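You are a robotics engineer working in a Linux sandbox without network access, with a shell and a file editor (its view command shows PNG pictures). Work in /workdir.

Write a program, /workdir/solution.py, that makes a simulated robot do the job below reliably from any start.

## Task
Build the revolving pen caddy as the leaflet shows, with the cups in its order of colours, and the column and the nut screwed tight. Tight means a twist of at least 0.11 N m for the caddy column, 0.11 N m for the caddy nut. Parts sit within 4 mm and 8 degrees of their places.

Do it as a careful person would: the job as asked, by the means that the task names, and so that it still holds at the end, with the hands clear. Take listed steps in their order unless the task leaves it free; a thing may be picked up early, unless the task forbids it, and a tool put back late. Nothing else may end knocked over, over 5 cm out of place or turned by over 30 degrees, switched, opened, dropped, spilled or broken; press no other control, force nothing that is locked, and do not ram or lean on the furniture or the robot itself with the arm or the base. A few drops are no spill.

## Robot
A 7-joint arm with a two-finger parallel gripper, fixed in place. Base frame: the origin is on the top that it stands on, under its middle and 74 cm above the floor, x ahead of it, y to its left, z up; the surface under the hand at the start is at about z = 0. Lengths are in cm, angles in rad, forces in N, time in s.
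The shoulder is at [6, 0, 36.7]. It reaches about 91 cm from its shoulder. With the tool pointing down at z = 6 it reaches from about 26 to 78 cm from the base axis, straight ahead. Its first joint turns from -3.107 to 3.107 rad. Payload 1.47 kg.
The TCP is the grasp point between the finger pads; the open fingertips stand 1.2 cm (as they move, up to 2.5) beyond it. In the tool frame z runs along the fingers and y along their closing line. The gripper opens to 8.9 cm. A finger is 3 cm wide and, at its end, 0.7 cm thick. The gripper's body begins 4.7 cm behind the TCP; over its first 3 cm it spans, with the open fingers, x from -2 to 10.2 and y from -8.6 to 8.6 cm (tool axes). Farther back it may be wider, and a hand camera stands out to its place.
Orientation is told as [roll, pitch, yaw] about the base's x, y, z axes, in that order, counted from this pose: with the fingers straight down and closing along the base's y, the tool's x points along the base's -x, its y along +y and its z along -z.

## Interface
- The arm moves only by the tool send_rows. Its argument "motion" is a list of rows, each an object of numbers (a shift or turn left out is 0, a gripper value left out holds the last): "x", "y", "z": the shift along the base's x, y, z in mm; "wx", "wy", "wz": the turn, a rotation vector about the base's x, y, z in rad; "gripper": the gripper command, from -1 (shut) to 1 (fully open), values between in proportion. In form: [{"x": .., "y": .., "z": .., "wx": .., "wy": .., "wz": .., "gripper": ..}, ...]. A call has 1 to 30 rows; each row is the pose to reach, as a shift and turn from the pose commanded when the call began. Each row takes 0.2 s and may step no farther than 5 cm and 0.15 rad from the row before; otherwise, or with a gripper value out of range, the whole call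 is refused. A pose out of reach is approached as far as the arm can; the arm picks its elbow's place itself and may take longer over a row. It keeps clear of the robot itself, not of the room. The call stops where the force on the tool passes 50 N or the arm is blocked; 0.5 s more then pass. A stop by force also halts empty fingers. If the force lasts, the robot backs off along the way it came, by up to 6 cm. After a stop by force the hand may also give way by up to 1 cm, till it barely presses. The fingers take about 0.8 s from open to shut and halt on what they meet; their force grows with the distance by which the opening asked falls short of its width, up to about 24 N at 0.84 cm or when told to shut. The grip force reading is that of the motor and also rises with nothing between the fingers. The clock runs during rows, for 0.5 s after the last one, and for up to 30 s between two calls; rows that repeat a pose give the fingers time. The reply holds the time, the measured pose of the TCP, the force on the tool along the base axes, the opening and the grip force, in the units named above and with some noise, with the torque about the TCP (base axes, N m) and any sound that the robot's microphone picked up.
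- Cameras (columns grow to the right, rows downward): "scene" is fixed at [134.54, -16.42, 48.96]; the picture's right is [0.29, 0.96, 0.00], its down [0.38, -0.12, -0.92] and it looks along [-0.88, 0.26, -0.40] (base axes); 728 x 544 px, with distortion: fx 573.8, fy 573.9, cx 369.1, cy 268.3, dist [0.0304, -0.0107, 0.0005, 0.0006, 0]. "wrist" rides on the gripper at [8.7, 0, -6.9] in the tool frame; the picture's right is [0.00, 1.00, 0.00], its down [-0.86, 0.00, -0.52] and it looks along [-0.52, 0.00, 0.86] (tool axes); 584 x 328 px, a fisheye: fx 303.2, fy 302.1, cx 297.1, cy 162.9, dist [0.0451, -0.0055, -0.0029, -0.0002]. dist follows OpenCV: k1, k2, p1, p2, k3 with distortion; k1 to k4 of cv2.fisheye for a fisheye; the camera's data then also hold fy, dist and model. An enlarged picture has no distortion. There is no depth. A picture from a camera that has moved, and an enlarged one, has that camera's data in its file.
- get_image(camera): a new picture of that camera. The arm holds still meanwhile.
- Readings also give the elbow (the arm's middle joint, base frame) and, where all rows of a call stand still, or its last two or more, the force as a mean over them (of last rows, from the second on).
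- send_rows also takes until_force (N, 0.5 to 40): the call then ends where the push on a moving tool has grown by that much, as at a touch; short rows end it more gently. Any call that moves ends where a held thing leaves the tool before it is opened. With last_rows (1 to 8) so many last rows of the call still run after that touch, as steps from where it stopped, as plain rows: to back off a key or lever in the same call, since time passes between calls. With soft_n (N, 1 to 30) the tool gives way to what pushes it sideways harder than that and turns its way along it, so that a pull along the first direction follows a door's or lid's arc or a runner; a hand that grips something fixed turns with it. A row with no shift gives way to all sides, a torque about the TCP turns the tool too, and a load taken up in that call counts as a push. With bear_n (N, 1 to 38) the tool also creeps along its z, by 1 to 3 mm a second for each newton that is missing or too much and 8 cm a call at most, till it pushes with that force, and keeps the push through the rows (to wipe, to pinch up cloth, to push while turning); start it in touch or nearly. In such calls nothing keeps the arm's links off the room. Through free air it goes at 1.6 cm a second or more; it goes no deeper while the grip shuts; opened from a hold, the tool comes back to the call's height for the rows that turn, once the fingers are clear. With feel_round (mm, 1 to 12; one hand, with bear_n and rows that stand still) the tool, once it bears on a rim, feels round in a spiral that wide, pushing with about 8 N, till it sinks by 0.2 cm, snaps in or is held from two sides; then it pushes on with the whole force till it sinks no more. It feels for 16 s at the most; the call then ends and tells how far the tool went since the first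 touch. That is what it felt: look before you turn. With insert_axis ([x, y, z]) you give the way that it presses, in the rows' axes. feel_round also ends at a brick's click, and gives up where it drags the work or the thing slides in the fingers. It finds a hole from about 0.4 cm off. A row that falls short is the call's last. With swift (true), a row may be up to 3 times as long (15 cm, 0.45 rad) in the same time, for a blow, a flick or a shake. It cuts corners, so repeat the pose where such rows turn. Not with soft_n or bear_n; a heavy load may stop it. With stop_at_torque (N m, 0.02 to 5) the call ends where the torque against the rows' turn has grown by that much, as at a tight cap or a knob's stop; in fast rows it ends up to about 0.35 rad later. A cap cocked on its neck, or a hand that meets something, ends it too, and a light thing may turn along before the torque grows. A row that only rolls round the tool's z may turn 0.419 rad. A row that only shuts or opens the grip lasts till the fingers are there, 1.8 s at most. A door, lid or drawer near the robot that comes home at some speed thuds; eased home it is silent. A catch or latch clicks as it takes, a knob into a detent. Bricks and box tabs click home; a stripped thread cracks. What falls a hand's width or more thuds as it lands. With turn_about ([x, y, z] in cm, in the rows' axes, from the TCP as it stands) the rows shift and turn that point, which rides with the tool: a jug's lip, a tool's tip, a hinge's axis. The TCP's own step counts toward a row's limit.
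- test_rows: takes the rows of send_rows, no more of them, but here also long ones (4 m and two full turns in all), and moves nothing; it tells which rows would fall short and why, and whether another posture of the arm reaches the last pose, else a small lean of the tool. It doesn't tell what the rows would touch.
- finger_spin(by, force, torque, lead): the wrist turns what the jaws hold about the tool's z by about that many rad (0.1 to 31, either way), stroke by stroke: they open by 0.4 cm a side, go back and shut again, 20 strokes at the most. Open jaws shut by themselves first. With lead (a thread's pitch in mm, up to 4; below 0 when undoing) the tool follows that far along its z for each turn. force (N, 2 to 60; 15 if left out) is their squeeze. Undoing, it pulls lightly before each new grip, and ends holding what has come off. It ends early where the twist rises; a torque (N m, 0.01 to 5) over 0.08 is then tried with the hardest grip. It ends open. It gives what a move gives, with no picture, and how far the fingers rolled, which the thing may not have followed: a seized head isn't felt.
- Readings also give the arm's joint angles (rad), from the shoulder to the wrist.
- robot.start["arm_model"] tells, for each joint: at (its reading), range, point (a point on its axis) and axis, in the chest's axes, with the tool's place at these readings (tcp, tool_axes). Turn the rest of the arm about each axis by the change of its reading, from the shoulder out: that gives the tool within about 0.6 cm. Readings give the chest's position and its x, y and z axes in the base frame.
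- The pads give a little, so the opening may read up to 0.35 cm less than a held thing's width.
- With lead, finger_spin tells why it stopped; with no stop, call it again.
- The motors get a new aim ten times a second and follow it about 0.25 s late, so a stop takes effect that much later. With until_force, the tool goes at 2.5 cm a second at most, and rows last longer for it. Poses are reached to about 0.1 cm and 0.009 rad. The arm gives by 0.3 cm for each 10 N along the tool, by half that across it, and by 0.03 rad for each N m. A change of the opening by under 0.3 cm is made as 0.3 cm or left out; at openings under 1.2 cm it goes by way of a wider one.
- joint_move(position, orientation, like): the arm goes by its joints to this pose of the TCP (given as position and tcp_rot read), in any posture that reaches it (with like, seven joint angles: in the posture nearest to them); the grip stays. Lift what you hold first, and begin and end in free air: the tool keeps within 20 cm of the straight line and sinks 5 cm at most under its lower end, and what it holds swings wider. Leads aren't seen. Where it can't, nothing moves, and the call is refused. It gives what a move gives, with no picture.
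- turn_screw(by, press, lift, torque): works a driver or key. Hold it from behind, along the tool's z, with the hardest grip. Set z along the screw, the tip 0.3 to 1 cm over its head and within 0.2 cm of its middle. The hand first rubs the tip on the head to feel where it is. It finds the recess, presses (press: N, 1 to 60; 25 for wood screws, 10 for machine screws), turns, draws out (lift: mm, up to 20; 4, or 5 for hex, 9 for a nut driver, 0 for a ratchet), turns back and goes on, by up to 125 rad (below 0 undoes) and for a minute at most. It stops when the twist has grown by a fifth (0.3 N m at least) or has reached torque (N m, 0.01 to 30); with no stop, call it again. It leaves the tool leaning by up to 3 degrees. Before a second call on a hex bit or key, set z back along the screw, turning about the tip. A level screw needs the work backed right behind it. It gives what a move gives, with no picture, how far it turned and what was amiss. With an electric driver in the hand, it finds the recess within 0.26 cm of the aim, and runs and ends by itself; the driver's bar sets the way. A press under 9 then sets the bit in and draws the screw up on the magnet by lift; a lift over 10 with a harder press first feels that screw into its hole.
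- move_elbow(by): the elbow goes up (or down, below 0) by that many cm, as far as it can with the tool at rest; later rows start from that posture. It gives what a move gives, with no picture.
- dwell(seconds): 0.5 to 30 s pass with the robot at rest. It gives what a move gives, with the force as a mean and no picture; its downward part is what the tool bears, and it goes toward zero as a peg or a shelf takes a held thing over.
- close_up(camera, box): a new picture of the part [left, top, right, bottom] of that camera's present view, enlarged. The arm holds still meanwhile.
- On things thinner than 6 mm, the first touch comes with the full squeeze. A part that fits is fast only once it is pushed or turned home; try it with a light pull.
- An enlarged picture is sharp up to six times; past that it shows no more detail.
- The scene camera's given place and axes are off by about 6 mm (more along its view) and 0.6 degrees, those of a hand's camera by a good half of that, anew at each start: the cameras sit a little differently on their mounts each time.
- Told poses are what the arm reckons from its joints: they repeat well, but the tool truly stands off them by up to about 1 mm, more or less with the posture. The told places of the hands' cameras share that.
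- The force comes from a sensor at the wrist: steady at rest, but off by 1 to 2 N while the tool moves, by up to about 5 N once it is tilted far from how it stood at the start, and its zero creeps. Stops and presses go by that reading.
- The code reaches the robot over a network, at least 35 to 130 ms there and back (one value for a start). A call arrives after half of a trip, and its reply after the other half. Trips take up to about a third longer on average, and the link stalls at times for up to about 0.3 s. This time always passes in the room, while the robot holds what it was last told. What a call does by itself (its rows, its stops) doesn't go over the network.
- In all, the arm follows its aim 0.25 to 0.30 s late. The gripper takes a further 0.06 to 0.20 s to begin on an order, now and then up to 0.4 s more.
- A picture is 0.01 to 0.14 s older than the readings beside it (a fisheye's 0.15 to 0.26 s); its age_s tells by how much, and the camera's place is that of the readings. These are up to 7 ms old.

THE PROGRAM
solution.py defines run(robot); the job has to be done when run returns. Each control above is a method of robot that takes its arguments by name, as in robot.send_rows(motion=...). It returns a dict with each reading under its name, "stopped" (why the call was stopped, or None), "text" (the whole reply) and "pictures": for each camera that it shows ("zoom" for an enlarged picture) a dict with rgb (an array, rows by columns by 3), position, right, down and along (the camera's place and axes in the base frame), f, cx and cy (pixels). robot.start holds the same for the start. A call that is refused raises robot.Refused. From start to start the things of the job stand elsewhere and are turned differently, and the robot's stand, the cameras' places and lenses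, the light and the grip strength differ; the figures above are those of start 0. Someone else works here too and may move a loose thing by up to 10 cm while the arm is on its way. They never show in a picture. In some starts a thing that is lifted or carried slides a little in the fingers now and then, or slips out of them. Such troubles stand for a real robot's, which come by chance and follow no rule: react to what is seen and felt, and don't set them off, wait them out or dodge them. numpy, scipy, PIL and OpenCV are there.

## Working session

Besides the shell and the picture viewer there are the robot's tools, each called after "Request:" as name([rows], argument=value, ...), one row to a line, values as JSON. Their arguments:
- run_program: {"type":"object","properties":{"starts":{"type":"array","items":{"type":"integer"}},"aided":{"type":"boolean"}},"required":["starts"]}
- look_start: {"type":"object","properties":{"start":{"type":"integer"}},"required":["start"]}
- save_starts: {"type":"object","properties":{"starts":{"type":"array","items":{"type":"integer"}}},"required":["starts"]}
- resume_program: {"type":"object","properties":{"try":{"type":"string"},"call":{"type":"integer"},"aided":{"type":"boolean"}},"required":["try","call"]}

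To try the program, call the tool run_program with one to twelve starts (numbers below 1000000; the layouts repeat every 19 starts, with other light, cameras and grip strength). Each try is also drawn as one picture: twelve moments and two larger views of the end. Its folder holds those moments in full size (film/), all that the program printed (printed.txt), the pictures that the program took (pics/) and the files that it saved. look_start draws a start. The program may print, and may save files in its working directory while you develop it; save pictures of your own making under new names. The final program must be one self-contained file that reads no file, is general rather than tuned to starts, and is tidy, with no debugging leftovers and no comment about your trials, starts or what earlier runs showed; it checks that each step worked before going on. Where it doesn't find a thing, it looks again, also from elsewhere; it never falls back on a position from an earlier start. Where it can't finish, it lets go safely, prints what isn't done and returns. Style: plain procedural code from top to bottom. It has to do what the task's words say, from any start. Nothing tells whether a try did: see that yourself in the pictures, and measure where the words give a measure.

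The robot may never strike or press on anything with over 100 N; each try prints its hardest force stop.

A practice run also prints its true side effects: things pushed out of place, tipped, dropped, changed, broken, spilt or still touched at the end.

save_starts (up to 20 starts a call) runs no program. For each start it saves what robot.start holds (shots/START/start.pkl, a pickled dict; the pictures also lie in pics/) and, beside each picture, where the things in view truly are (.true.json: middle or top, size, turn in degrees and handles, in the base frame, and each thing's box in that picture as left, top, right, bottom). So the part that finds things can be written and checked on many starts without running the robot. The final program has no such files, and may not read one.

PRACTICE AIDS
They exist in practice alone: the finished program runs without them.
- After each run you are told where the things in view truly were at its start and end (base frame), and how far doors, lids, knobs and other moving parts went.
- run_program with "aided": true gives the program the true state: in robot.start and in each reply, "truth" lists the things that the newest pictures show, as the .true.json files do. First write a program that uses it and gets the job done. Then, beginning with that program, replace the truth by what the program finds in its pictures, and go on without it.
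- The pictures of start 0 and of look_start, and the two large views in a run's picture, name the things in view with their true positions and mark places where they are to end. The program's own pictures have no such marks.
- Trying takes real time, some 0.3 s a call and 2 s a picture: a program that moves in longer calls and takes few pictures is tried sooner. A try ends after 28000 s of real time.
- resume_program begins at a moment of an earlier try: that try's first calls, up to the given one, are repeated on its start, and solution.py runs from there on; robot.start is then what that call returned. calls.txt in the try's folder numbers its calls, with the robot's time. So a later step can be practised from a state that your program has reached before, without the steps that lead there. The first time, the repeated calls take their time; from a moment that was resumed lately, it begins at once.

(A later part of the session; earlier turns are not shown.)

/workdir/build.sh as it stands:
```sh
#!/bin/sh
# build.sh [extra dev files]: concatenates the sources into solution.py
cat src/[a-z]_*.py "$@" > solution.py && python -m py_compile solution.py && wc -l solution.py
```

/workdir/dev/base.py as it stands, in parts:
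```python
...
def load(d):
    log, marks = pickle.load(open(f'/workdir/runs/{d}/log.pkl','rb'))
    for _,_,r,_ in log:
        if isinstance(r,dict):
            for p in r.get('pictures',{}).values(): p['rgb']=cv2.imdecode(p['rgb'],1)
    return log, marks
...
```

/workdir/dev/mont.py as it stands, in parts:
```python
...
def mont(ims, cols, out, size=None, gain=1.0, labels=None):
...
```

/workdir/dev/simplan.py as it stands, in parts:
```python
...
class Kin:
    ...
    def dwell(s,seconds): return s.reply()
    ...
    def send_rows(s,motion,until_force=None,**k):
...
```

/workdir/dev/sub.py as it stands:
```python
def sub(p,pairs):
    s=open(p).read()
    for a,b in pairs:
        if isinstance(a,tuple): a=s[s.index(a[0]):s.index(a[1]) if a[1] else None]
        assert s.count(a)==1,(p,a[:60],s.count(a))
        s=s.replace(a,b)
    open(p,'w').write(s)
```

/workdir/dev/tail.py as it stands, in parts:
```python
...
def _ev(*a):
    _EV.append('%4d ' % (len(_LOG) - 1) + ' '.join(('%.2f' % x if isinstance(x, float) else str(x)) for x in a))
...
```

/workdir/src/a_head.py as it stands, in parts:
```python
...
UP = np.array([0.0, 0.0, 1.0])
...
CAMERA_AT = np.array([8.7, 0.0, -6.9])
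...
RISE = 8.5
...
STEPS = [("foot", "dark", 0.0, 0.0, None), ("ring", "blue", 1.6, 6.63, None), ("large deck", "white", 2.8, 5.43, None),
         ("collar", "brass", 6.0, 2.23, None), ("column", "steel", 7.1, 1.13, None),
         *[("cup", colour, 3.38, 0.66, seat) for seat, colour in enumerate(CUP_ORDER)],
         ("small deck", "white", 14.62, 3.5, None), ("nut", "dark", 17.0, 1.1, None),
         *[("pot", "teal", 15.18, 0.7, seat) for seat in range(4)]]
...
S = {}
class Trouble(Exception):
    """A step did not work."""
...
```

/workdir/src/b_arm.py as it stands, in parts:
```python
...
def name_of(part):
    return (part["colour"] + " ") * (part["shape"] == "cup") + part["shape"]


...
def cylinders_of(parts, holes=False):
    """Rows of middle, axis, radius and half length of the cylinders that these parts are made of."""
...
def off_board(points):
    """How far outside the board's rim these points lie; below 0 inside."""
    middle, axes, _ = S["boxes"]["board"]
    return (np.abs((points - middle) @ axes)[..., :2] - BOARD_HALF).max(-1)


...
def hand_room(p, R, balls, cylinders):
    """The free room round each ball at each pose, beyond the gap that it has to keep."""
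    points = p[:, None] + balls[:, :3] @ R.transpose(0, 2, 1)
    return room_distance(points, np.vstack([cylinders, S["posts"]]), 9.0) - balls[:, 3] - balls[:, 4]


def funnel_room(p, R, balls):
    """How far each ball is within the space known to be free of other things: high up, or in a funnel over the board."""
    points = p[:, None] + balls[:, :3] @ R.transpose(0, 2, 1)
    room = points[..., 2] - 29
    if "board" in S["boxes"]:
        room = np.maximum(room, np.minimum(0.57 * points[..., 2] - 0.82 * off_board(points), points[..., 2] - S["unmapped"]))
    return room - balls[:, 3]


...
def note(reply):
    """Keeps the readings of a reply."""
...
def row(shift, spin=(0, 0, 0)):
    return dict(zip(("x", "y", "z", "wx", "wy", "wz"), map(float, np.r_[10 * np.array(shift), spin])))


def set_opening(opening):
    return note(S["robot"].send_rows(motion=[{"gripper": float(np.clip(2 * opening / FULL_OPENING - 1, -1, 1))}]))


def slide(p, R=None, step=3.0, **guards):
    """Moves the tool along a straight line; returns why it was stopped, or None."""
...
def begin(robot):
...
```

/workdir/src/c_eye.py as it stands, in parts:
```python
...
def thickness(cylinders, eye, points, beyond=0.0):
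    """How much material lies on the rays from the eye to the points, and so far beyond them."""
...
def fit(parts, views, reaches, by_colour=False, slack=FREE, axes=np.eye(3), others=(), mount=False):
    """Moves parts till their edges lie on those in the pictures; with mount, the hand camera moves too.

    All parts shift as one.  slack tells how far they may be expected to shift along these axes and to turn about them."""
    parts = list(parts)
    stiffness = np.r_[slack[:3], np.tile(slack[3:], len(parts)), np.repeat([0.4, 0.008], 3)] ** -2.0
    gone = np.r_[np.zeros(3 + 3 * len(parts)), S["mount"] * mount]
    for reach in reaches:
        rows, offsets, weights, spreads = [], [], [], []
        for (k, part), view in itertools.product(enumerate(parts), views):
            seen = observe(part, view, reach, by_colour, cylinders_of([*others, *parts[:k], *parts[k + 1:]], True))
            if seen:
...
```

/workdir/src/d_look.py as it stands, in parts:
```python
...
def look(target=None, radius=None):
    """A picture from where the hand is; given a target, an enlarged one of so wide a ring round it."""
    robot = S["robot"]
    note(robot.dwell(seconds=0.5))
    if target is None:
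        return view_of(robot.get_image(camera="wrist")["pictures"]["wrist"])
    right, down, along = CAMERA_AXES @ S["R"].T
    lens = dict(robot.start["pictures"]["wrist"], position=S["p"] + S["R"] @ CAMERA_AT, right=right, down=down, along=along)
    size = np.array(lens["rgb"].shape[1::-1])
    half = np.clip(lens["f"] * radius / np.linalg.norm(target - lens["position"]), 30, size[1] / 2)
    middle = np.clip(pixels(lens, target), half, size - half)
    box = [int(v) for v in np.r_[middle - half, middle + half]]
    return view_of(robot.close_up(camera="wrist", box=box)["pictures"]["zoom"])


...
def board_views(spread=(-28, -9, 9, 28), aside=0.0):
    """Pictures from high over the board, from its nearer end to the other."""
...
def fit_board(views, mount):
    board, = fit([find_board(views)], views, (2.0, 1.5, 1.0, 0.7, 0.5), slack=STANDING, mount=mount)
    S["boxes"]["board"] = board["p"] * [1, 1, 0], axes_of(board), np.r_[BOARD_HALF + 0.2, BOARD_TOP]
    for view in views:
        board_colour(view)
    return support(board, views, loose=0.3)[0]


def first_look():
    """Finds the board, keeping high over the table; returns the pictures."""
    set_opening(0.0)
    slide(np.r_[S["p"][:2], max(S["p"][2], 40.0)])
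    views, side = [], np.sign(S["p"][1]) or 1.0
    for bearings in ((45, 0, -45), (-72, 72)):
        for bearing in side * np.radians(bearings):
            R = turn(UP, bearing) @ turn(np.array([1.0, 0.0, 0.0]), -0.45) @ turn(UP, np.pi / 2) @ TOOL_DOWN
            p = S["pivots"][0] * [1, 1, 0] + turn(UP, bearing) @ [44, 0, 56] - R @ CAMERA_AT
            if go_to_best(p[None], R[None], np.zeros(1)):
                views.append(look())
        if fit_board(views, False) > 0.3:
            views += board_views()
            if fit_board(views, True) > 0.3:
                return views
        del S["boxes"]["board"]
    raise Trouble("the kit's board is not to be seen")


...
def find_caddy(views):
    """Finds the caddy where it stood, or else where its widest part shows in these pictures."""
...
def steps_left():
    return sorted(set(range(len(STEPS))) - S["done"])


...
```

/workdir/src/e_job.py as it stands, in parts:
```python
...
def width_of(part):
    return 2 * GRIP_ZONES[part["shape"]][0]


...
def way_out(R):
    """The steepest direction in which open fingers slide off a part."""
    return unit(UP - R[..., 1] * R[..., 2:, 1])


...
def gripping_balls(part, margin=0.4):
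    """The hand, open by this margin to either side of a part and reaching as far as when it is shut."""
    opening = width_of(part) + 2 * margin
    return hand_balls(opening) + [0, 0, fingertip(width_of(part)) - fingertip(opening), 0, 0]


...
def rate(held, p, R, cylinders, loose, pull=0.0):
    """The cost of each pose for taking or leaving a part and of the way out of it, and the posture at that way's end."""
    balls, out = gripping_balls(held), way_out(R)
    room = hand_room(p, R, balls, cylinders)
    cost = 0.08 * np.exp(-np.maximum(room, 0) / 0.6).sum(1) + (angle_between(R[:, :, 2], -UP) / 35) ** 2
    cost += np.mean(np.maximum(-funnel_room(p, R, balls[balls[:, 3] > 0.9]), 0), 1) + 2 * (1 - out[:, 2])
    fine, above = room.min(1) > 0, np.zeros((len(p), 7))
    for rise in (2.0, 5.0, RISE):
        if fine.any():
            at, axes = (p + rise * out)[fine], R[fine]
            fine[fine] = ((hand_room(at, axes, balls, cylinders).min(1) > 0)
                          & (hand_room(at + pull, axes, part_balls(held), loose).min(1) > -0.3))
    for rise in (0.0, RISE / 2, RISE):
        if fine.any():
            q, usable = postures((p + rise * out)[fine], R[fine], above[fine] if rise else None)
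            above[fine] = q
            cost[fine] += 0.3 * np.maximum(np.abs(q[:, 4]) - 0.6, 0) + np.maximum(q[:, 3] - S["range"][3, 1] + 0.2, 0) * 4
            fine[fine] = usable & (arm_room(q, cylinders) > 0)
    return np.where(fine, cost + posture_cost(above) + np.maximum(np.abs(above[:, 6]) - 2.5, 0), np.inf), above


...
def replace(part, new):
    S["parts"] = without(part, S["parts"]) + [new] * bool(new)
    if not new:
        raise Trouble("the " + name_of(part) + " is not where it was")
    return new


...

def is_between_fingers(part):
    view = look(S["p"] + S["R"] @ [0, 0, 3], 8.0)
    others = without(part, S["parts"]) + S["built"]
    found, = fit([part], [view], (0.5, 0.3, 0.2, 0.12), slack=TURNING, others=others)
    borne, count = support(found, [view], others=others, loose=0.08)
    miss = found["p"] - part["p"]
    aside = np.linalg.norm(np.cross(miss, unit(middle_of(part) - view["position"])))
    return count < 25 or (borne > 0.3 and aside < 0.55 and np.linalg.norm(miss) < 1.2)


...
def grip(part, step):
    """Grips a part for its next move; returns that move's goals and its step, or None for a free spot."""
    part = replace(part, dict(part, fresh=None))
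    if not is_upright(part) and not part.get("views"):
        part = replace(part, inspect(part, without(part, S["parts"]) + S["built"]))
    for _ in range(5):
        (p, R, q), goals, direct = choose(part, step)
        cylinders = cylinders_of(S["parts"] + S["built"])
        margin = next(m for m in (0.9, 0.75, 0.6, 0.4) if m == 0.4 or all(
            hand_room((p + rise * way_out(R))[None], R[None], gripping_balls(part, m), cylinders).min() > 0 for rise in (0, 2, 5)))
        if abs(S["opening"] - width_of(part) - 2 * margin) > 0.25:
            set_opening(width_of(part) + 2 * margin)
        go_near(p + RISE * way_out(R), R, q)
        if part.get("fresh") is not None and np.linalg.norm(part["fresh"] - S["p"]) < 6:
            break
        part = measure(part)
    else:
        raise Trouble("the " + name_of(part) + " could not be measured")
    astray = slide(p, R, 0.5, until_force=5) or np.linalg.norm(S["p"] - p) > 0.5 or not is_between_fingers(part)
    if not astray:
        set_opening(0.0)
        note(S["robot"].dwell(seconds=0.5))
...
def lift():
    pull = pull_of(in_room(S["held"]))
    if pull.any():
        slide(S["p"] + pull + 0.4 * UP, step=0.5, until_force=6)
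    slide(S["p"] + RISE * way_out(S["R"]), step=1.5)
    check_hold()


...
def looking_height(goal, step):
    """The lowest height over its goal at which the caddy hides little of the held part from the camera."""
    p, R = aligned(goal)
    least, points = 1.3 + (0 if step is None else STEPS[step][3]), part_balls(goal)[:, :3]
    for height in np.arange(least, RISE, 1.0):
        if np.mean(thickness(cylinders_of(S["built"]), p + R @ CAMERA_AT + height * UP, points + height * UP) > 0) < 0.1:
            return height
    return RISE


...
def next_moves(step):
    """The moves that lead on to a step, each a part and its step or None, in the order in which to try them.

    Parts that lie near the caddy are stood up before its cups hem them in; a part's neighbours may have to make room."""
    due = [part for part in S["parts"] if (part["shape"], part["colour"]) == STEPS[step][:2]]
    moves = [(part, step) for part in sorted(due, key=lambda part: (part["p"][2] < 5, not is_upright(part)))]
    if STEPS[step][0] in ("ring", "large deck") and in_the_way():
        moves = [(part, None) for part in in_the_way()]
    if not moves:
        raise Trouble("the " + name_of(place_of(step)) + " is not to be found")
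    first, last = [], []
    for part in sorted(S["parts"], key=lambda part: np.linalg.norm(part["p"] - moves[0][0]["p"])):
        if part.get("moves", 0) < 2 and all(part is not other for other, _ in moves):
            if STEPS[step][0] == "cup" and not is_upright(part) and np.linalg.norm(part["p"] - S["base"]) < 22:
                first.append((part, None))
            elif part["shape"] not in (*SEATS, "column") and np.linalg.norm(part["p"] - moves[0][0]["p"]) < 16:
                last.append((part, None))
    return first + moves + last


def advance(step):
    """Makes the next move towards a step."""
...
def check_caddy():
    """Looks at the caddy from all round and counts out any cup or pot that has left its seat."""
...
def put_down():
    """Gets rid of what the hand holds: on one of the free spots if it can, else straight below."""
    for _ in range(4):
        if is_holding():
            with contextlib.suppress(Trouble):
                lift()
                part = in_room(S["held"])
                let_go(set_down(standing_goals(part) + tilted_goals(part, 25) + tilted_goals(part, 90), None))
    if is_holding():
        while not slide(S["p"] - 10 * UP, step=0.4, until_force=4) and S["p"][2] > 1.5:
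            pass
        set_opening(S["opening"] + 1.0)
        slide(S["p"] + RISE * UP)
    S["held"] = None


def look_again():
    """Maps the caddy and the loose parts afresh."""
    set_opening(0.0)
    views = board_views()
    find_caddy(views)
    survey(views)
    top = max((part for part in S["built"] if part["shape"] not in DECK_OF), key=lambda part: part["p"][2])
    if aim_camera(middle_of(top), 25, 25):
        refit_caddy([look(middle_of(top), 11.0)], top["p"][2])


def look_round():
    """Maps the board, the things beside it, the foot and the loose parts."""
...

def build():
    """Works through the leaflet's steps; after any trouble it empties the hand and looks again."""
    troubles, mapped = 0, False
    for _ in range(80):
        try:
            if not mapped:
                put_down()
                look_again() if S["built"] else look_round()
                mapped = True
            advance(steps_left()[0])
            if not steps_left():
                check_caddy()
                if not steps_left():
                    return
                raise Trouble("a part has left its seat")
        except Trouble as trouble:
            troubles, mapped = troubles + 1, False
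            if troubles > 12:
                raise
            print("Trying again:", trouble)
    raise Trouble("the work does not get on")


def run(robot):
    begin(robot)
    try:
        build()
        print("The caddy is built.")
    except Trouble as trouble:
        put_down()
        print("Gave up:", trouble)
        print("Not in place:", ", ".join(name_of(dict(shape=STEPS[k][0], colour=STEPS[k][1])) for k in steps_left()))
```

```bash
cd /workdir && sed -n 70,120p dev/base.py; cat dev/mont.py; python - <<'E'
import json,glob
for s in (0,5):
  d=json.load(open(f'shots/{s}/pics/000_scene.true.json'))
  d=d if isinstance(d,list) else d.get('things',d)
  for t in d:
    if 'leaf' in t['name'] or 'cup' in t['name']: print(s,str(t)[:330])
E
ls runs/013_start74 runs/013_start74/film; ls runs/013_start74/pics | head -12
```

```text
    """loads a run with snapshots; returns log; at(k) restores the state at picture call k and gives its view"""
    global LOG,SNAP,PICS,GRID
    d=glob.glob(f'/workdir/runs/{d}')[0]
    LOG,SNAP,GRID=pickle.load(open(d+'/log2.pkl','rb'))
    files=sorted((f for f in glob.glob(d+'/pics/*.png') if not os.path.basename(f).startswith('000')),key=lambda f:int(os.path.basename(f).split('_')[0]))
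    PICS=dict(zip(sorted(SNAP),files)); assert len(files)==len(SNAP),(len(files),len(SNAP))
    r=Fake(); r.start=LOG[0][2]; begin(r); S['clutter']=np.float64(GRID); return LOG
def at(k):
    k=max(j for j in SNAP if j<=k); S.update({a:(b.copy() if hasattr(b,'copy') else b) for a,b in SNAP[k].items()})
    p=dict(list(LOG[k][2]['pictures'].values())[0],rgb=cv2.imread(PICS[k])[...,::-1].copy()); return view_of(p)
def truth_at(k):
    k=max(j for j in SNAP if j<=k); return LOG[k][2].get('truth',[])
def brief(p): return '%s p%s a%s s%.2f'%(name_of(p),p['p'],p['a'],p.get('spin',0)) if p else None
import cv2, numpy as np
def mont(ims, cols, out, size=None, gain=1.0, labels=None):
    if size: ims=[cv2.resize(i,size,interpolation=cv2.INTER_AREA) for i in ims]
    h=max(i.shape[0] for i in ims); w=max(i.shape[1] for i in ims)
    rows=(len(ims)+cols-1)//cols
    M=np.zeros((rows*h,cols*w,3),np.uint8)
    for k,i in enumerate(ims):
        i=np.clip(i.astype(float)*gain,0,255).astype(np.uint8).copy()
        if labels: cv2.putText(i,str(labels[k]),(3,14),0,.5,(255,255,0),1)
        M[k//cols*h:k//cols*h+i.shape[0],k%cols*w:k%cols*w+i.shape[1]]=i
    cv2.imwrite(out,M[...,::-1])
0 {'name': 'red pen cup', 'centre': [70.6, 17.0, 4.9], 'size': [4.8, 4.8, 8.0], 'yaw': -125.0, 'tilt': 0, 'foot_top_z': [0.9, 8.9], 'box': [440, 319, 478, 384]}
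0 {'name': 'yellow pen cup', 'centre': [52.9, -5.8, 4.9], 'size': [4.8, 4.8, 8.0], 'yaw': -32.0, 'tilt': 0, 'foot_top_z': [0.9, 8.9], 'box': [265, 287, 297, 345]}
0 {'name': 'green pen cup', 'centre': [82.7, -3.7, 4.9], 'size': [4.8, 4.8, 8.0], 'yaw': 72.0, 'tilt': 0, 'foot_top_z': [0.9, 8.9], 'box': [317, 391, 360, 474]}
0 {'name': 'blue pen cup', 'centre': [79.0, 20.5, 4.9], 'size': [4.8, 4.8, 8.0], 'yaw': 0.0, 'tilt': 0, 'foot_top_z': [0.9, 8.9], 'box': [489, 345, 533, 417]}
0 {'name': 'orange pen cup', 'centre': [79.8, 4.4, 4.9], 'size': [4.8, 4.8, 8.0], 'yaw': -138.0, 'tilt': 0, 'foot_top_z': [0.9, 8.9], 'box': [377, 367, 419, 443]}
5 {'name': 'red pen cup', 'centre': [16.9, 43.1, 4.9], 'size': [4.8, 4.8, 8.0], 'yaw': 66.0, 'tilt': 0, 'foot_top_z': [0.9, 8.9], 'box': [339, 284, 362, 326]}
5 {'name': 'yellow pen cup', 'centre': [6.5, 43.8, 4.9], 'size': [4.8, 4.8, 8.0], 'yaw': 14.0, 'tilt': 0, 'foot_top_z': [0.9, 8.9], 'box': [388, 284, 412, 327]}
5 {'name': 'green pen cup', 'centre': [1.3, 50.6, 4.9], 'size': [4.8, 4.8, 8.0], 'yaw': 2.0, 'tilt': 0, 'foot_top_z': [0.9, 8.9], 'box': [417, 293, 443, 339]}
5 {'name': 'blue pen cup', 'centre': [-6.7, 41.4, 4.9], 'size': [4.8, 4.8, 8.0], 'yaw': 135.0, 'tilt': 0, 'foot_top_z': [0.9, 8.9], 'box': [448, 281, 472, 323]}
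5 {'name': 'orange pen cup', 'centre': [8.7, 31.2, 4.9], 'size': [4.8, 4.8, 8.0], 'yaw': -64.0, 'tilt': 0, 'foot_top_z': [0.9, 8.9], 'box': [375, 272, 395, 310]}
runs/013_start74:
calls.txt
events.txt
film
film.png
log2.pkl
pics
printed.txt
solution.py

runs/013_start74/film:
00_0s.png
01_42s.png
02_110s.png
03_153s.png
04_218s.png
05_313s.png
06_503s.png
07_725s.png
08_1019s.png
09_1194s.png
10_1470s.png
11_1655s.png
000_scene.json
000_scene.png
000_wrist.json
000_wrist.png
006_wrist.json
006_wrist.png
009_wrist.json
009_wrist.png
013_wrist.json
013_wrist.png
017_wrist.json
017_wrist.png
```

View /workdir/start0/pics/000_scene.png

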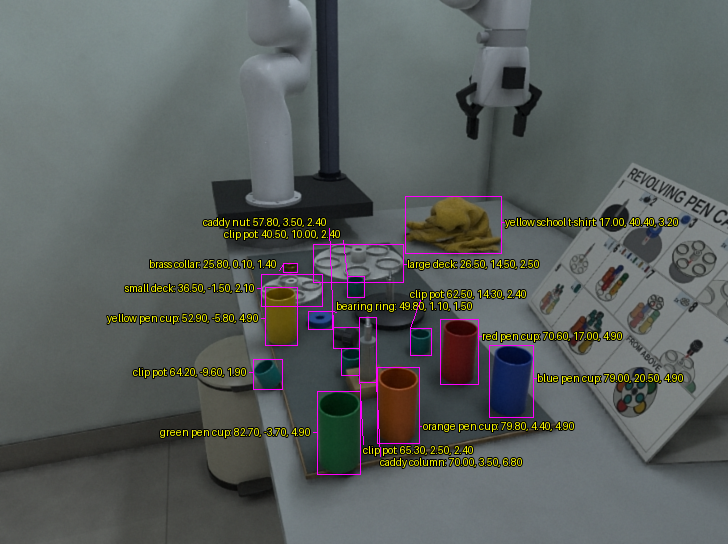

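```bash
cd /workdir && python - <<'E'
import cv2,glob,sys
sys.path.insert(0,'dev')
from mont import mont
fs=sorted(glob.glob('runs/00[1-5]_*/pics/*zoom.png'))
print(len(fs))
ims=[cv2.imread(f)[...,::-1] for f in fs[:30]]
mont(ims,6,'dev/a.png',size=(240,180),labels=[f[5:8]+f.split('start')[1][:2]+f[-12:-9] for f in fs[:30]])
E
```

```text
73
```

View /workdir/dev/a.png

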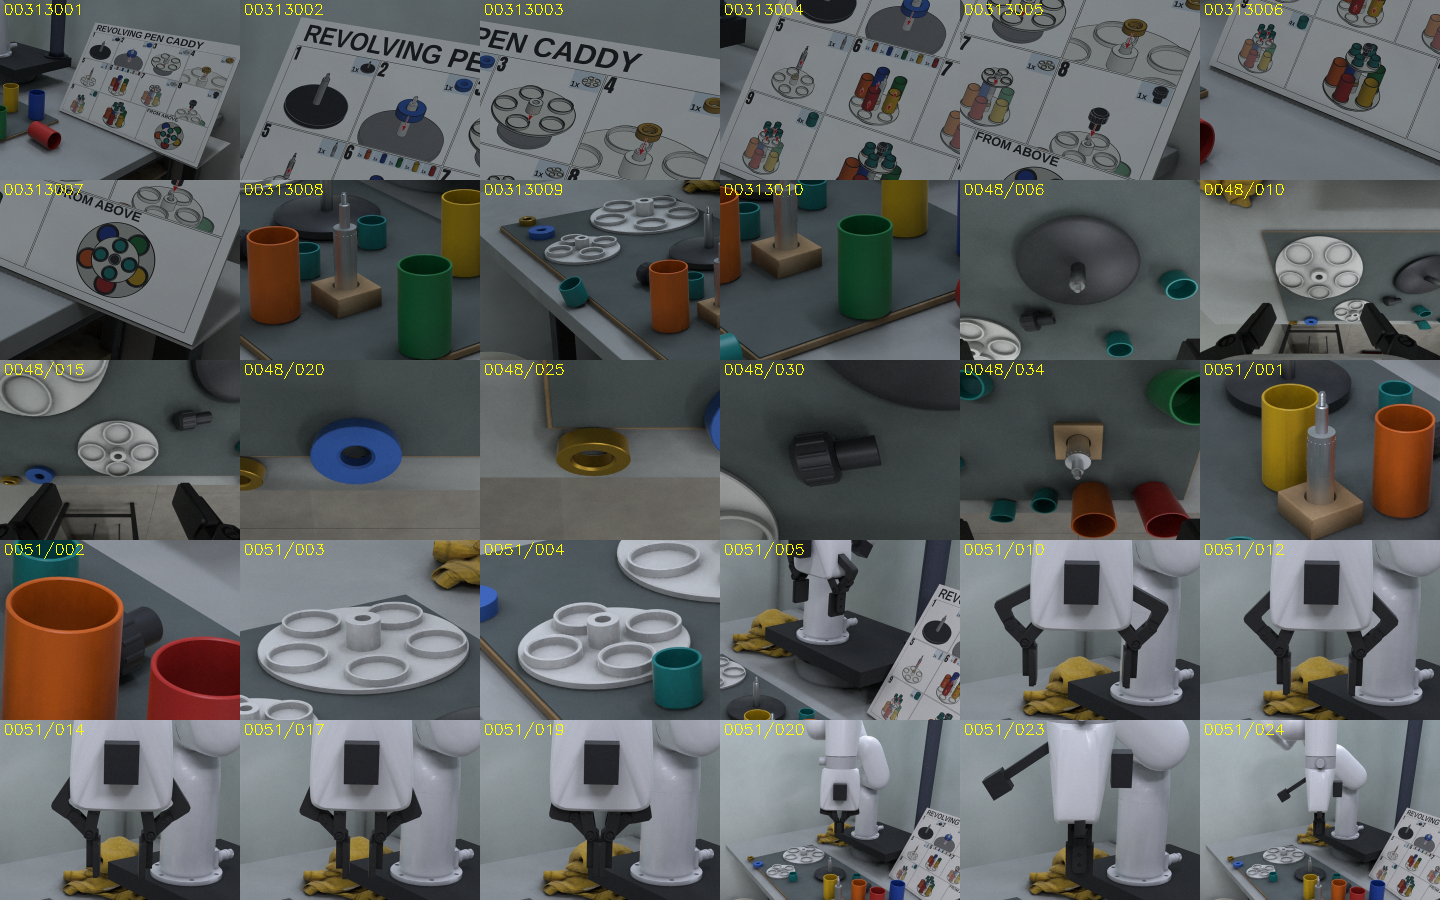

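```bash
cd /workdir && cat > dev/leaf.py <<'E'
import cv2,glob,sys,numpy as np,os
sys.path.insert(0,'dev')
from mont import mont
ref=cv2.imread('runs/003_start13/pics/001_zoom.png'); h,w=ref.shape[:2]
q=np.float32([[88,33],[239,59],[198,163],[58,112]])*[w/240,h/180]
W,Hh=420,300
ref=cv2.warpPerspective(ref,cv2.getPerspectiveTransform(np.float32(q),np.float32([[0,0],[W,0],[W,Hh],[0,Hh]])),(W,Hh))
sift=cv2.SIFT_create(contrastThreshold=.015)
g=lambda im:cv2.normalize(cv2.cvtColor(im,cv2.COLOR_BGR2GRAY),None,0,255,cv2.NORM_MINMAX)
k0,d0=sift.detectAndCompute(g(ref),None); P0=cv2.KeyPoint_convert(k0)
ims=[];labs=[]
for d in sorted(glob.glob('runs/01[1-9]_*')+glob.glob('runs/009_*'),key=lambda d:int(d.split('start')[1])%19):
    best=(0,None)
    for f in sorted(glob.glob(d+'/pics/*_wrist.png')+glob.glob(d+'/pics/*_scene.png'))[:9]:
        im=cv2.imread(f); im=cv2.resize(im,None,fx=1.5,fy=1.5,interpolation=cv2.INTER_CUBIC); k,dd=sift.detectAndCompute(g(im),None)
        if len(k)<10: continue
        m=[a for a,b in cv2.BFMatcher().knnMatch(d0,dd,2) if a.distance<.8*b.distance]
        if len(m)<8: continue
        H,inl=cv2.findHomography(cv2.KeyPoint_convert(k)[[a.trainIdx for a in m]],P0[[a.queryIdx for a in m]],cv2.RANSAC,6)
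        if H is None: continue
        out=cv2.warpPerspective(im,H,(W,Hh)); 
        sc=inl.sum()*((out[215:290,290:380].sum(2)>0).mean()>.9)*(inl.sum()>11)
        if sc>best[0]: best=(sc,out)
    if best[0]:
        c=best[1][195:300,270:400].astype(float); c=np.clip(c/np.percentile(c.reshape(-1,3),85,axis=0)*235,0,255).astype(np.uint8)
        ims.append(c[...,::-1]); s=int(d.split('start')[1]); labs.append('%d L%d'%(s,s%19))
mont(ims,9,'dev/a.png',size=(156,126),labels=labs); print(len(ims),sorted({int(l.split('L')[1]) for l in labs}))
E
timeout 500 python dev/leaf.py; cat /tmp/sp1.txt | tail -20
```

```text
46 [0, 1, 2, 3, 4, 5, 6, 7, 8, 9, 10, 11, 12, 13, 14, 15, 16, 17, 18]
0 None cpu 43 leaf 99 pot* 0>0; collar 14>14; nut_ 20>10; nut* 45>45; bluecup 8>8; greencup 14>14; orangecup 8>8; pot 21>0
5 None cpu 38 leaf 5.6 pot* 0>0; foot 4.1; ring 18>0; pot* 20>0; nut_ 1>5; nut* 35>55
```

View /workdir/dev/a.png

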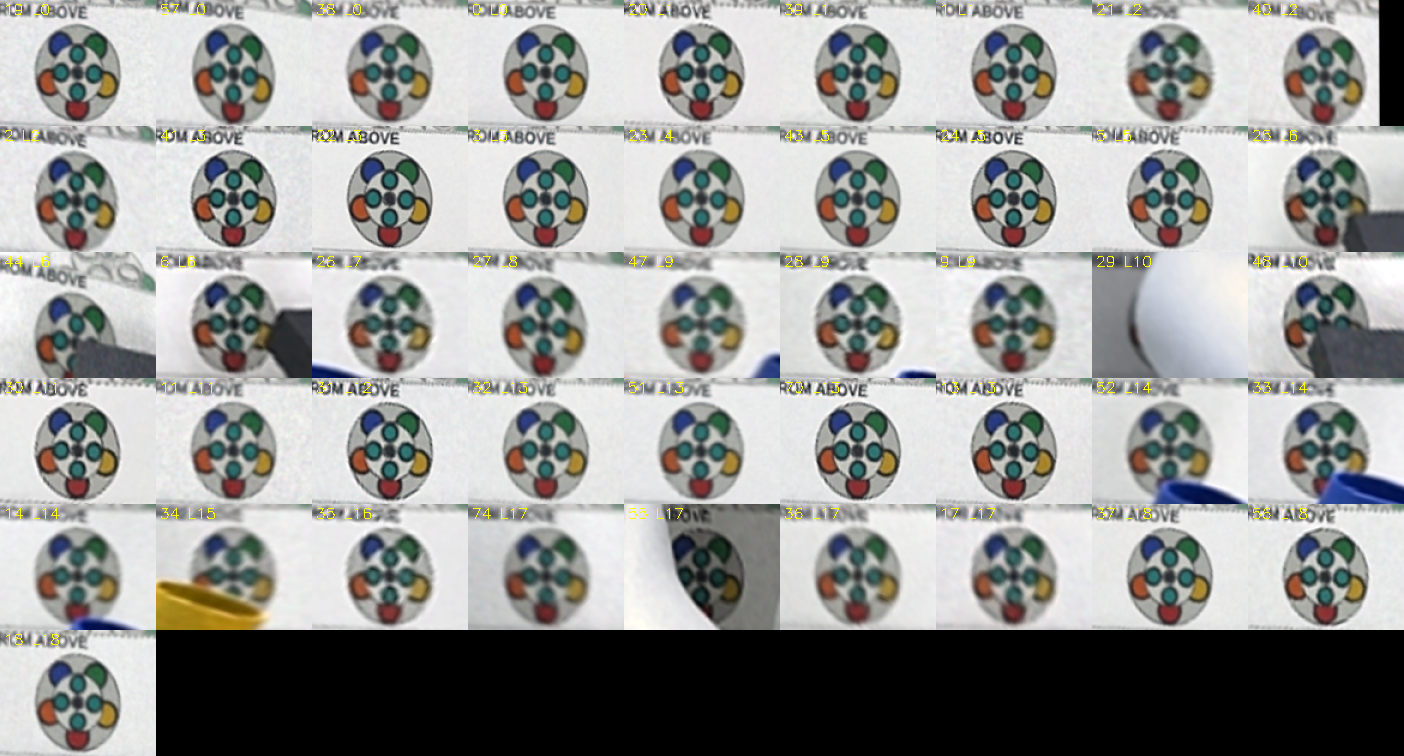

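```bash
cd /workdir; python - <<'E'
import pickle
LOG,SNAP,G=pickle.load(open('runs/013_start74/log2.pkl','rb'))
for k,(n,kw,r,_) in enumerate(LOG):
    if n=='finger_spin': print(k,kw,r['text'][:700].replace('\n',' | '),'\n')
print(len(LOG))
E
cat /tmp/sp1.txt; grep -n "finger_spin" runs/013_start74/calls.txt | cut -c1-200
```

```text
235 {'by': 20, 'force': 15, 'torque': 0.16, 'lead': 1.0} clock: 439.1 | position: [49.94, -3.47, 15.81] | tcp_rot: [-0.007, 0.005, -0.361] | contact_force: [-0.7, -0.4, 0.0] | mean force: [-0.71, -0.09, -0.07] | wrist_torque: [0.07, -0.12, 0.0] | grip_width: 3.28 | finger_force: 0.0 | joint angles: [0.946, 0.382, -1.016, 2.32, 0.511, 0.688, 3.056] | elbow: [17.5, 8.31, 62.91] | chest position: [0.01, -0.01, 36.7] | chest axes: [[1.0, 0.0, 0.0], [0.0, 1.0, 0.0], [0.0, 0.0, 1.0]] | fingers rolled: 19.199 | strokes: 7 

236 {'by': 20, 'force': 15, 'torque': 0.16, 'lead': 1.0} clock: 477.0 | position: [49.93, -3.51, 15.83] | tcp_rot: [0.005, 0.014, 1.033] | contact_force: [-0.7, -0.3, -0.1] | mean force: [-0.69, -0.31, -0.04] | wrist_torque: [0.06, -0.11, 0.01] | grip_width: 3.28 | finger_force: 0.2 | joint angles: [0.565, 0.25, -0.635, 2.334, 0.236, 0.63, 1.861] | elbow: [17.19, 3.4, 64.11] | chest position: [0.01, -0.01, 36.7] | chest axes: [[1.0, 0.0, 0.0], [0.0, 1.0, 0.0], [0.0, 0.0, 1.0]] | fingers rolled: 5.393 | strokes: 4 | stopped: the twist at the wrist rose to the torque asked for 

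585 {'by': 20, 'force': 15, 'torque': 0.16, 'lead': 1.0} clock: 1372.9 | position: [49.95, -3.48, 22.35] | tcp_rot: [-0.002, 0.017, 0.924] | contact_force: [-0.6, -0.1, 0.0] | mean force: [-0.25, -0.25, 0.27] | wrist_torque: [0.03, -0.11, 0.05] | grip_width: 4.29 | finger_force: 0.1 | joint angles: [0.031, 0.056, -0.105, 2.293, -0.012, 0.799, 2.154] | elbow: [12.9, -0.32, 65.72] | chest position: [0.01, -0.01, 36.7] | chest axes: [[1.0, 0.0, 0.0], [0.0, 1.0, 0.0], [0.0, 0.0, 1.0]] | fingers rolled: 20.001 | strokes: 7 

586 {'by': 20, 'force': 15, 'torque': 0.16, 'lead': 1.0} clock: 1436.5 | position: [50.01, -3.43, 22.09] | tcp_rot: [-0.007, 0.011, 0.406] | contact_force: [-0.5, -0.3, 0.3] | mean force: [-0.33, -0.48, 0.33] | wrist_torque: [0.05, -0.09, 0.05] | grip_width: 4.35 | finger_force: 0.0 | joint angles: [0.049, 0.061, -0.124, 2.297, -0.003, 0.789, 2.663] | elbow: [12.98, -0.3, 65.6] | chest position: [0.01, -0.01, 36.7] | chest axes: [[1.0, 0.0, 0.0], [0.0, 1.0, 0.0], [0.0, 0.0, 1.0]] | fingers rolled: 16.232 | strokes: 6 

587 {'by': 20, 'force': 15, 'torque': 0.16, 'lead': 1.0} clock: 1470.2 | position: [49.93, -3.45, 22.03] | tcp_rot: [0.014, -0.018, -2.864] | contact_force: [-0.3, -0.2, 0.5] | mean force: [-0.4, -0.38, 0.46] | wrist_torque: [0.04, -0.06, 0.04] | grip_width: 4.29 | finger_force: 0.1 | joint angles: [-0.049, 0.065, -0.023, 2.295, -0.024, 0.796, -0.332] | elbow: [13.13, -0.48, 65.62] | chest position: [0.01, -0.01, 36.7] | chest axes: [[1.0, 0.0, 0.0], [0.0, 1.0, 0.0], [0.0, 0.0, 1.0]] | fingers rolled: 3.176 | strokes: 4 | stopped: the twist at the wrist rose to the torque asked for 

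701
0 None cpu 43 leaf 99 pot* 0>0; collar 14>14; nut_ 20>10; nut* 45>45; bluecup 8>8; greencup 14>14; orangecup 8>8; pot 21>0
5 None cpu 38 leaf 5.6 pot* 0>0; foot 4.1; ring 18>0; pot* 20>0; nut_ 1>5; nut* 35>55
235:235 439.1 s finger_spin
236:236 477.0 s finger_spin
585:585 1372.9 s finger_spin
586:586 1436.5 s finger_spin
587:587 1470.2 s finger_spin
```

```bash
cd /workdir && cat /tmp/sp1.txt; cat dev/sub.py; ./build.sh && awk 'length>120 {print FILENAME": "FNR": "length}' src/*.py; python -m pyflakes solution.py 2>&1 | head; python - <<'E'
import ast,re
src=open('/workdir/solution.py').read(); t=ast.parse(src)
for n in t.body:
    names=[n.name] if isinstance(n,(ast.FunctionDef,ast.ClassDef)) else [x.id for x in getattr(n,'targets',[]) if isinstance(x,ast.Name)]
    for m in names:
        if len(re.findall(r'\b'+m+r'\b',src))<2: print('unused',m)
    if isinstance(n,ast.FunctionDef):
        loads={x.id for x in ast.walk(n) if isinstance(x,ast.Name) and isinstance(x.ctx,ast.Load)}
        stores={x.id for x in ast.walk(n) if isinstance(x,ast.Name) and isinstance(x.ctx,ast.Store)}|{a.arg for a in n.args.args}
        if stores-loads-{'_'}: print(n.name,stores-loads-{'_'})
E
```

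```text
0 None cpu 43 leaf 99 pot* 0>0; collar 14>14; nut_ 20>10; nut* 45>45; bluecup 8>8; greencup 14>14; orangecup 8>8; pot 21>0
5 None cpu 38 leaf 5.6 pot* 0>0; foot 4.1; ring 18>0; pot* 20>0; nut_ 1>5; nut* 35>55
9 None cpu 63 leaf 5.3 yellowcup* 0>0; pot* 0>0; largedeck 8>8; collar* 33>55; greencup 14>14; nut* 36>55; pot* 35>55; pot* 35>55
def sub(p,pairs):
    s=open(p).read()
    for a,b in pairs:
        if isinstance(a,tuple): a=s[s.index(a[0]):s.index(a[1]) if a[1] else None]
        assert s.count(a)==1,(p,a[:60],s.count(a))
        s=s.replace(a,b)
    open(p,'w').write(s)
1797 solution.py
src/b_arm.py: 232: 121
src/b_arm.py: 236: 125
src/c_eye.py: 231: 122
src/d_look.py: 12: 124
src/e_job.py: 56: 121
src/e_job.py: 71: 122
src/e_job.py: 244: 131
src/e_job.py: 332: 121
src/e_job.py: 495: 121
python3.13: No module named pyflakes
unused run
```

```bash
cd /workdir && cp -r src /tmp/src_before_tidy && cat > /tmp/ed.py <<'E'
import sys; sys.path.insert(0,'/workdir/dev')
from sub import sub
sub('src/b_arm.py',[
('''    """How far each ball is within the space known to be free of other things: high up, or in a funnel over the board."""
''','''    """How far each ball is within the space known to be free: high up, or in a funnel over the board."""
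'''),
('''        room = np.maximum(room, np.minimum(0.57 * points[..., 2] - 0.82 * off_board(points), points[..., 2] - S["unmapped"]))
''','''        funnel = 0.57 * points[..., 2] - 0.82 * off_board(points)
        room = np.maximum(room, np.minimum(funnel, points[..., 2] - S["unmapped"]))
'''),
])
sub('src/c_eye.py',[
('''    All parts shift as one.  slack tells how far they may be expected to shift along these axes and to turn about them."""''',
'''    All parts shift as one.  slack tells how far they may shift along these axes and turn about them."""'''),
])
sub('src/d_look.py',[
('''    lens = dict(robot.start["pictures"]["wrist"], position=S["p"] + S["R"] @ CAMERA_AT, right=right, down=down, along=along)
''','''    lens = dict(robot.start["pictures"]["wrist"], right=right, down=down, along=along)
    lens["position"] = S["p"] + S["R"] @ CAMERA_AT
'''),
('''        if fit_board(views, False) > 0.3:
''','''        if views and fit_board(views, False) > 0.3:
'''),
('''        del S["boxes"]["board"]
''','''        S["boxes"].pop("board", None)
'''),
])
sub('src/e_job.py',[
('''    """The cost of each pose for taking or leaving a part and of the way out of it, and the posture at that way's end."""''',
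'''    """The cost of each pose for taking or leaving a part, with the way out of it, and the posture at that way's end."""'''),
('''            cost[fine] += 0.3 * np.maximum(np.abs(q[:, 4]) - 0.6, 0) + np.maximum(q[:, 3] - S["range"][3, 1] + 0.2, 0) * 4
''','''            cost[fine] += 0.3 * np.maximum(np.abs(q[:, 4]) - 0.6, 0)
            cost[fine] += 4 * np.maximum(q[:, 3] - S["range"][3, 1] + 0.2, 0)
'''),
('''        cylinders = cylinders_of(S["parts"] + S["built"])
        margin = next(m for m in (0.9, 0.75, 0.6, 0.4) if m == 0.4 or all(
            hand_room((p + rise * way_out(R))[None], R[None], gripping_balls(part, m), cylinders).min() > 0 for rise in (0, 2, 5)))
        if abs(S["opening"] - width_of(part) - 2 * margin) > 0.25:
            set_opening(width_of(part) + 2 * margin)
''','''        opening = opening_for(part, p, R)
        if abs(S["opening"] - opening) > 0.25:
            set_opening(opening)
'''),
('''        set_opening(width_of(part) + 2 * margin)
        slide(p + RISE * way_out(R), R)
''','''        set_opening(opening)
        slide(p + RISE * way_out(R), R)
'''),
('''def is_between_fingers(part):
''','''def opening_for(part, p, R):
    """The widest opening with which the fingers have room on their way down to a part."""
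    way, cylinders = p + np.outer([0, 2, 5], way_out(R)), cylinders_of(S["parts"] + S["built"])
    for margin in (0.9, 0.75, 0.6, 0.4):
        if hand_room(way, np.tile(R, (3, 1, 1)), gripping_balls(part, margin), cylinders).min() > 0:
            break
    return width_of(part) + 2 * margin


def is_between_fingers(part):
'''),
('''        if np.mean(thickness(cylinders_of(S["built"]), p + R @ CAMERA_AT + height * UP, points + height * UP) > 0) < 0.1:
''','''        hidden = thickness(cylinders_of(S["built"]), p + R @ CAMERA_AT + height * UP, points + height * UP) > 0
        if hidden.mean() < 0.1:
'''),
('''    Parts that lie near the caddy are stood up before its cups hem them in; a part's neighbours may have to make room."""''',
'''    Parts lying near the caddy are stood up before its cups hem them in; a part's neighbours may have to make room."""'''),
('''            with contextlib.suppress(Trouble):
                lift()''','''            with contextlib.suppress(Trouble, S["robot"].Refused):
                lift()'''),
('''    views = board_views()
    find_caddy(views)
''','''    views = board_views()
    if not views:
        raise Trouble("the camera can't get over the board")
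    find_caddy(views)
'''),
(('def build():',None),'''def build():
    """Works through the leaflet's steps; after any trouble it empties the hand and looks again."""
    troubles, mapped = 0, False
    for _ in range(100):
        try:
            if not steps_left():
                check_caddy()
                if steps_left():
                    raise Trouble("a part has left its seat")
                return
            if mapped:
                advance(steps_left()[0])
            elif S["built"]:
                put_down()
                look_again()
            else:
                look_round()
            mapped = True
        except (Trouble, S["robot"].Refused) as trouble:
            troubles, mapped = troubles + 1, False
            if troubles > 12:
                raise Trouble(trouble) from trouble
            print("Trying again:", trouble)
    raise Trouble("the work does not get on")


def run(robot):
    begin(robot)
    try:
        build()
        print("The caddy is built.")
    except Trouble as trouble:
        put_down()
        print("Gave up:", trouble)
        left = [name_of(dict(shape=STEPS[step][0], colour=STEPS[step][1])) for step in steps_left()]
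        print("Not done:", ", ".join(left) or "the last look at the caddy")
'''),
])
E
python /tmp/ed.py && ./build.sh && awk 'length>120 {print FILENAME": "FNR": "length}' src/*.py; cat /tmp/sp1.txt; cat dev/simplan.py | head -70
```

```text
1814 solution.py
0 None cpu 43 leaf 99 pot* 0>0; collar 14>14; nut_ 20>10; nut* 45>45; bluecup 8>8; greencup 14>14; orangecup 8>8; pot 21>0
5 None cpu 38 leaf 5.6 pot* 0>0; foot 4.1; ring 18>0; pot* 20>0; nut_ 1>5; nut* 35>55
9 None cpu 63 leaf 5.3 yellowcup* 0>0; pot* 0>0; largedeck 8>8; collar* 33>55; greencup 14>14; nut* 36>55; pot* 35>55; pot* 35>55
10 None cpu 53 leaf 99 pot* 0>0; collar* 37>40; bluecup 21>21; yellowcup 8>8; redcup 21>21; nut* 36>55; pot* 35>55
exec(open('dev/base.py').read())
class Kin:
    class Refused(Exception): pass
    def reply(s,stop=None):
        p,R=[v[0] for v in forward(s.q)[:2]]
        if S.get('leaf') is not None:
            b=carried_balls(s.w); d=(box_distance(p+b[:,:3]@R.T,S['leaf'])-b[:,3]).min(); s.leaf=min(s.leaf,d)
        return {'position':p,'joint angles':s.q,'tcp_rot':Rotation.from_matrix(R@TOOL_DOWN).as_euler('xyz'),'grip_width':s.w,'contact_force':[0,0,0],'stopped':stop}
    def joint_move(s,position,orientation,like):
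        q0=s.q; s.n+=1
        for t in np.linspace(0,1,12): s.q=q0+(np.array(like)-q0)*t; r=s.reply()
        s.top=max(s.top,position[2]); return r
    def dwell(s,seconds): return s.reply()
    def finger_spin(s,**k): return s.reply('torque')
    def send_rows(s,motion,until_force=None,**k):
        m=motion[-1]
        if 'gripper' in m:
            s.w=(m['gripper']+1)/2*8.9
            if s.w==0 and s.near: s.w=width_of(s.near)
            return s.reply()
        p,R=[v[0] for v in forward(s.q)[:2]]; d=np.array([m['x'],m['y'],m['z']])/10; stop=None
        if until_force and S['held'] and len(motion)>3 and abs(d[2]/len(motion))<.3 and s.low: d[2]+=.4; stop='touch'
        q,ok=postures(p+d,Rotation.from_rotvec([m['wx'],m['wy'],m['wz']]).as_matrix()@R,s.q[None])
        if not ok[0]: print('  (slide unusable)',q[0])
        s.q=q[0]; return s.reply(stop)
def look(*a): return None
def inspect(part,others): return dict(part,views=[1])
def measure(part):
    K.near=part; return replace(part,dict(part,fresh=S['p']))
def measure_held(v): pass
def refit_caddy(*a,**k): return True
_lower=lower
def lower(*a):
    K.low=True; r=_lower(*a); K.low=False; return r
def is_between_fingers(p): return True
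def confirm(part,step,v):
    if part['shape'] in SEATS: S['spins'][part['shape']]=part['spin']
    S['parts']=without(part,S['parts']); S['done'].add(step); rebuild(); return True
_sd=set_down
def set_down(goals,step):
    h=S['held']; t1=angle_between(S['R'][:,2],-UP); r=_sd(goals,step); t2=angle_between(S['R'][:,2],-UP)
    if step is None or t1>2 or t2>2: OUT.append('%s%s %.0f>%.0f'%(name_of(h).replace(' ',''),'' if step is not None else '*' if r['a'][2]>.5 else '_',t1,t2))
    return r
def shift_foot(site):
    OUT.append('foot %.1f'%np.linalg.norm(site-S['base'])); S['base']=site; rebuild()
def setup(s):
    global K
    st=start_of(s); K=Kin(); K.q=np.array([0,-.2,0,1.75,0,1.59,0.]); K.w=0; K.near=None; K.low=False; K.leaf=99; K.n=K.top=0; S['robot']=K
    M,L=pickle.load(open(f'maps/map{s}.pkl','rb')); S.update(M); S['done']={0}; rebuild(); S['unmapped']=-10; note(K.reply())
    S['lean back']=min(-.72,postures(S['base']+32*UP,TOOL_DOWN)[0][0][1]-.1)
    if L:
        A=turn(UP,np.radians(L[0]['yaw'])); S['leaf']=np.array(L[0]['centre']),A@turn(np.array([1.,0,0]),-np.arctan2(19.3,26.5)),np.array([21,.3,16.4])
def frame_of(M):
    m,u,_=M['boxes']['board']; c=[p for p in M['parts'] if p['shape']=='column'][0]
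    return m,(u if ((c['p']-m)@u)[0]>0 else u@turn(UP,np.pi))
def clash(p,parts):
    B=part_balls(p)[:,:3]
    if box_distance(B*[1,1,0]+8*UP,S['boxes']['stand']).min()<(.5 if B[:,2].max()>6 else -2): return True
    if p['shape']!='column' and box_distance(B,S['boxes']['block']).min()<.2: return True
    if np.linalg.norm((middle_of(p)-S['pivots'][0])[:2])>82: return True
    return any(cylinder_distance(B,c).min()<.25 or cylinder_distance(middle_of(p),c)<1 for c in cylinders_of(parts+S['built']))
def scatter(p,rng,m,u,lying):
    while True:
        place=m+u@(rng.uniform(-1,1,3)*[36,18,0]); o=off_board(place)
        a=turn(UP,rng.uniform(0,7))[0] if lying else UP; r=max(radius_of(p),height_of(p)/2*lying)
        if 0<o<r and not lying and p['shape']!='cup': a=unit(UP+.55*off_board_direction(place))
        elif -r*lying<o<r: continue
        q=dict(p,p=place-a*height_of(p)/2,a=a); q['p']=q['p']+(BOARD_TOP*(o<0)-lowest(q))*UP
        if not clash(q,without(p,S['parts'])): return q
def mixed(seed):
```

```bash
cd /workdir && cat > dev/probe.py <<'E'


# ---- development only: measures the twist that a screwed part holds, then tightens it again
_sd0 = screw_down
def screw_down(goal):
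    ok = _sd0(goal)
    robot, out = S["robot"], []
    rest = lambda: note(robot.dwell(seconds=0.6))["wrist_torque"][2]
    zero = rest()
    for step, count in ((-0.02, 4), (0.03, 7)):
        set_opening(0.0); ts = [rest() - zero]
        for _ in range(count):
            r = note(robot.send_rows(motion=[row([0, 0, 0], [0, 0, step])])); ts.append(r["wrist_torque"][2] - zero)
            if abs(ts[-1]) > 0.3 and step < 0: break
        out.append(' '.join('%.0f' % (100 * t) for t in ts))
        set_opening(width_of(goal) + 1.0)
    _ev('PROBE', goal["shape"], ' | '.join(out))
    return _sd0(goal) and ok
E
pkill -f simplan; cat /tmp/sp1.txt | tail -4; (timeout 550 python dev/simplan.py 11 14 2 3 > /tmp/sp1.txt 2>&1 & timeout 550 python dev/simplan.py 7 13 0 1 > /tmp/sp2.txt 2>&1; wait); cat /tmp/sp1.txt /tmp/sp2.txt
```

```text
0 None cpu 43 leaf 99 pot* 0>0; collar 14>14; nut_ 20>10; nut* 45>45; bluecup 8>8; greencup 14>14; orangecup 8>8; pot 21>0
5 None cpu 38 leaf 5.6 pot* 0>0; foot 4.1; ring 18>0; pot* 20>0; nut_ 1>5; nut* 35>55
9 None cpu 63 leaf 5.3 yellowcup* 0>0; pot* 0>0; largedeck 8>8; collar* 33>55; greencup 14>14; nut* 36>55; pot* 35>55; pot* 35>55
10 None cpu 53 leaf 99 pot* 0>0; collar* 37>40; bluecup 21>21; yellowcup 8>8; redcup 21>21; nut* 36>55; pot* 35>55
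11 None cpu 61 leaf 5.5 foot 4.2; nut_ 7>5; nut* 35>55; pot 21>8; pot_ 3>5; pot* 35>55
14 None cpu 41 leaf 99 greencup* 0>0; ring 21>21; largedeck 8>8; nut_ 40>30; nut* 45>45; pot 8>8; pot 19>0
2 None cpu 63 leaf 99 ring 8>8; largedeck 8>8; collar 16>8; nut_ 2>0; yellowcup 14>14; redcup 14>14; nut* 36>55; pot 8>8; pot 8>14
3 None cpu 72 leaf 8.1 redcup* 0>0; orangecup* 0>0; pot* 0>0; nut_ 2>0; greencup_ 3>0; greencup* 35>55; nut_ 0>0; nut* 46>45
7 None cpu 77 leaf 99 collar* 0>0; orangecup* 0>0; ring 8>8; largedeck 8>8; collar 8>8; yellowcup 14>14; redcup 14>14; nut_ 1>0; nut* 35>55; pot 8>8; pot* 35>55; pot 8>8
13 None cpu 62 leaf 6.3 pot* 0>0; ring 8>8; largedeck 8>8; collar 8>8; nut* 35>55; redcup* 35>55; redcup 14>14; orangecup 14>14; pot 6>14; pot* 38>55; pot 8>8
0 None cpu 43 leaf 99 pot* 0>0; collar 14>14; nut_ 20>10; nut* 45>45; bluecup 8>8; greencup 14>14; orangecup 8>8; pot 21>0
1 None cpu 65 leaf 8.8 pot* 0>0; nut_ 1>0; greencup_ 2>0; greencup* 35>55; yellowcup 8>8; redcup 8>8; nut* 36>55
```

```bash
cd /workdir; ./build.sh dev/probe.py dev/tail.py; pgrep -fa python | head
```

```text
1904 solution.py
```

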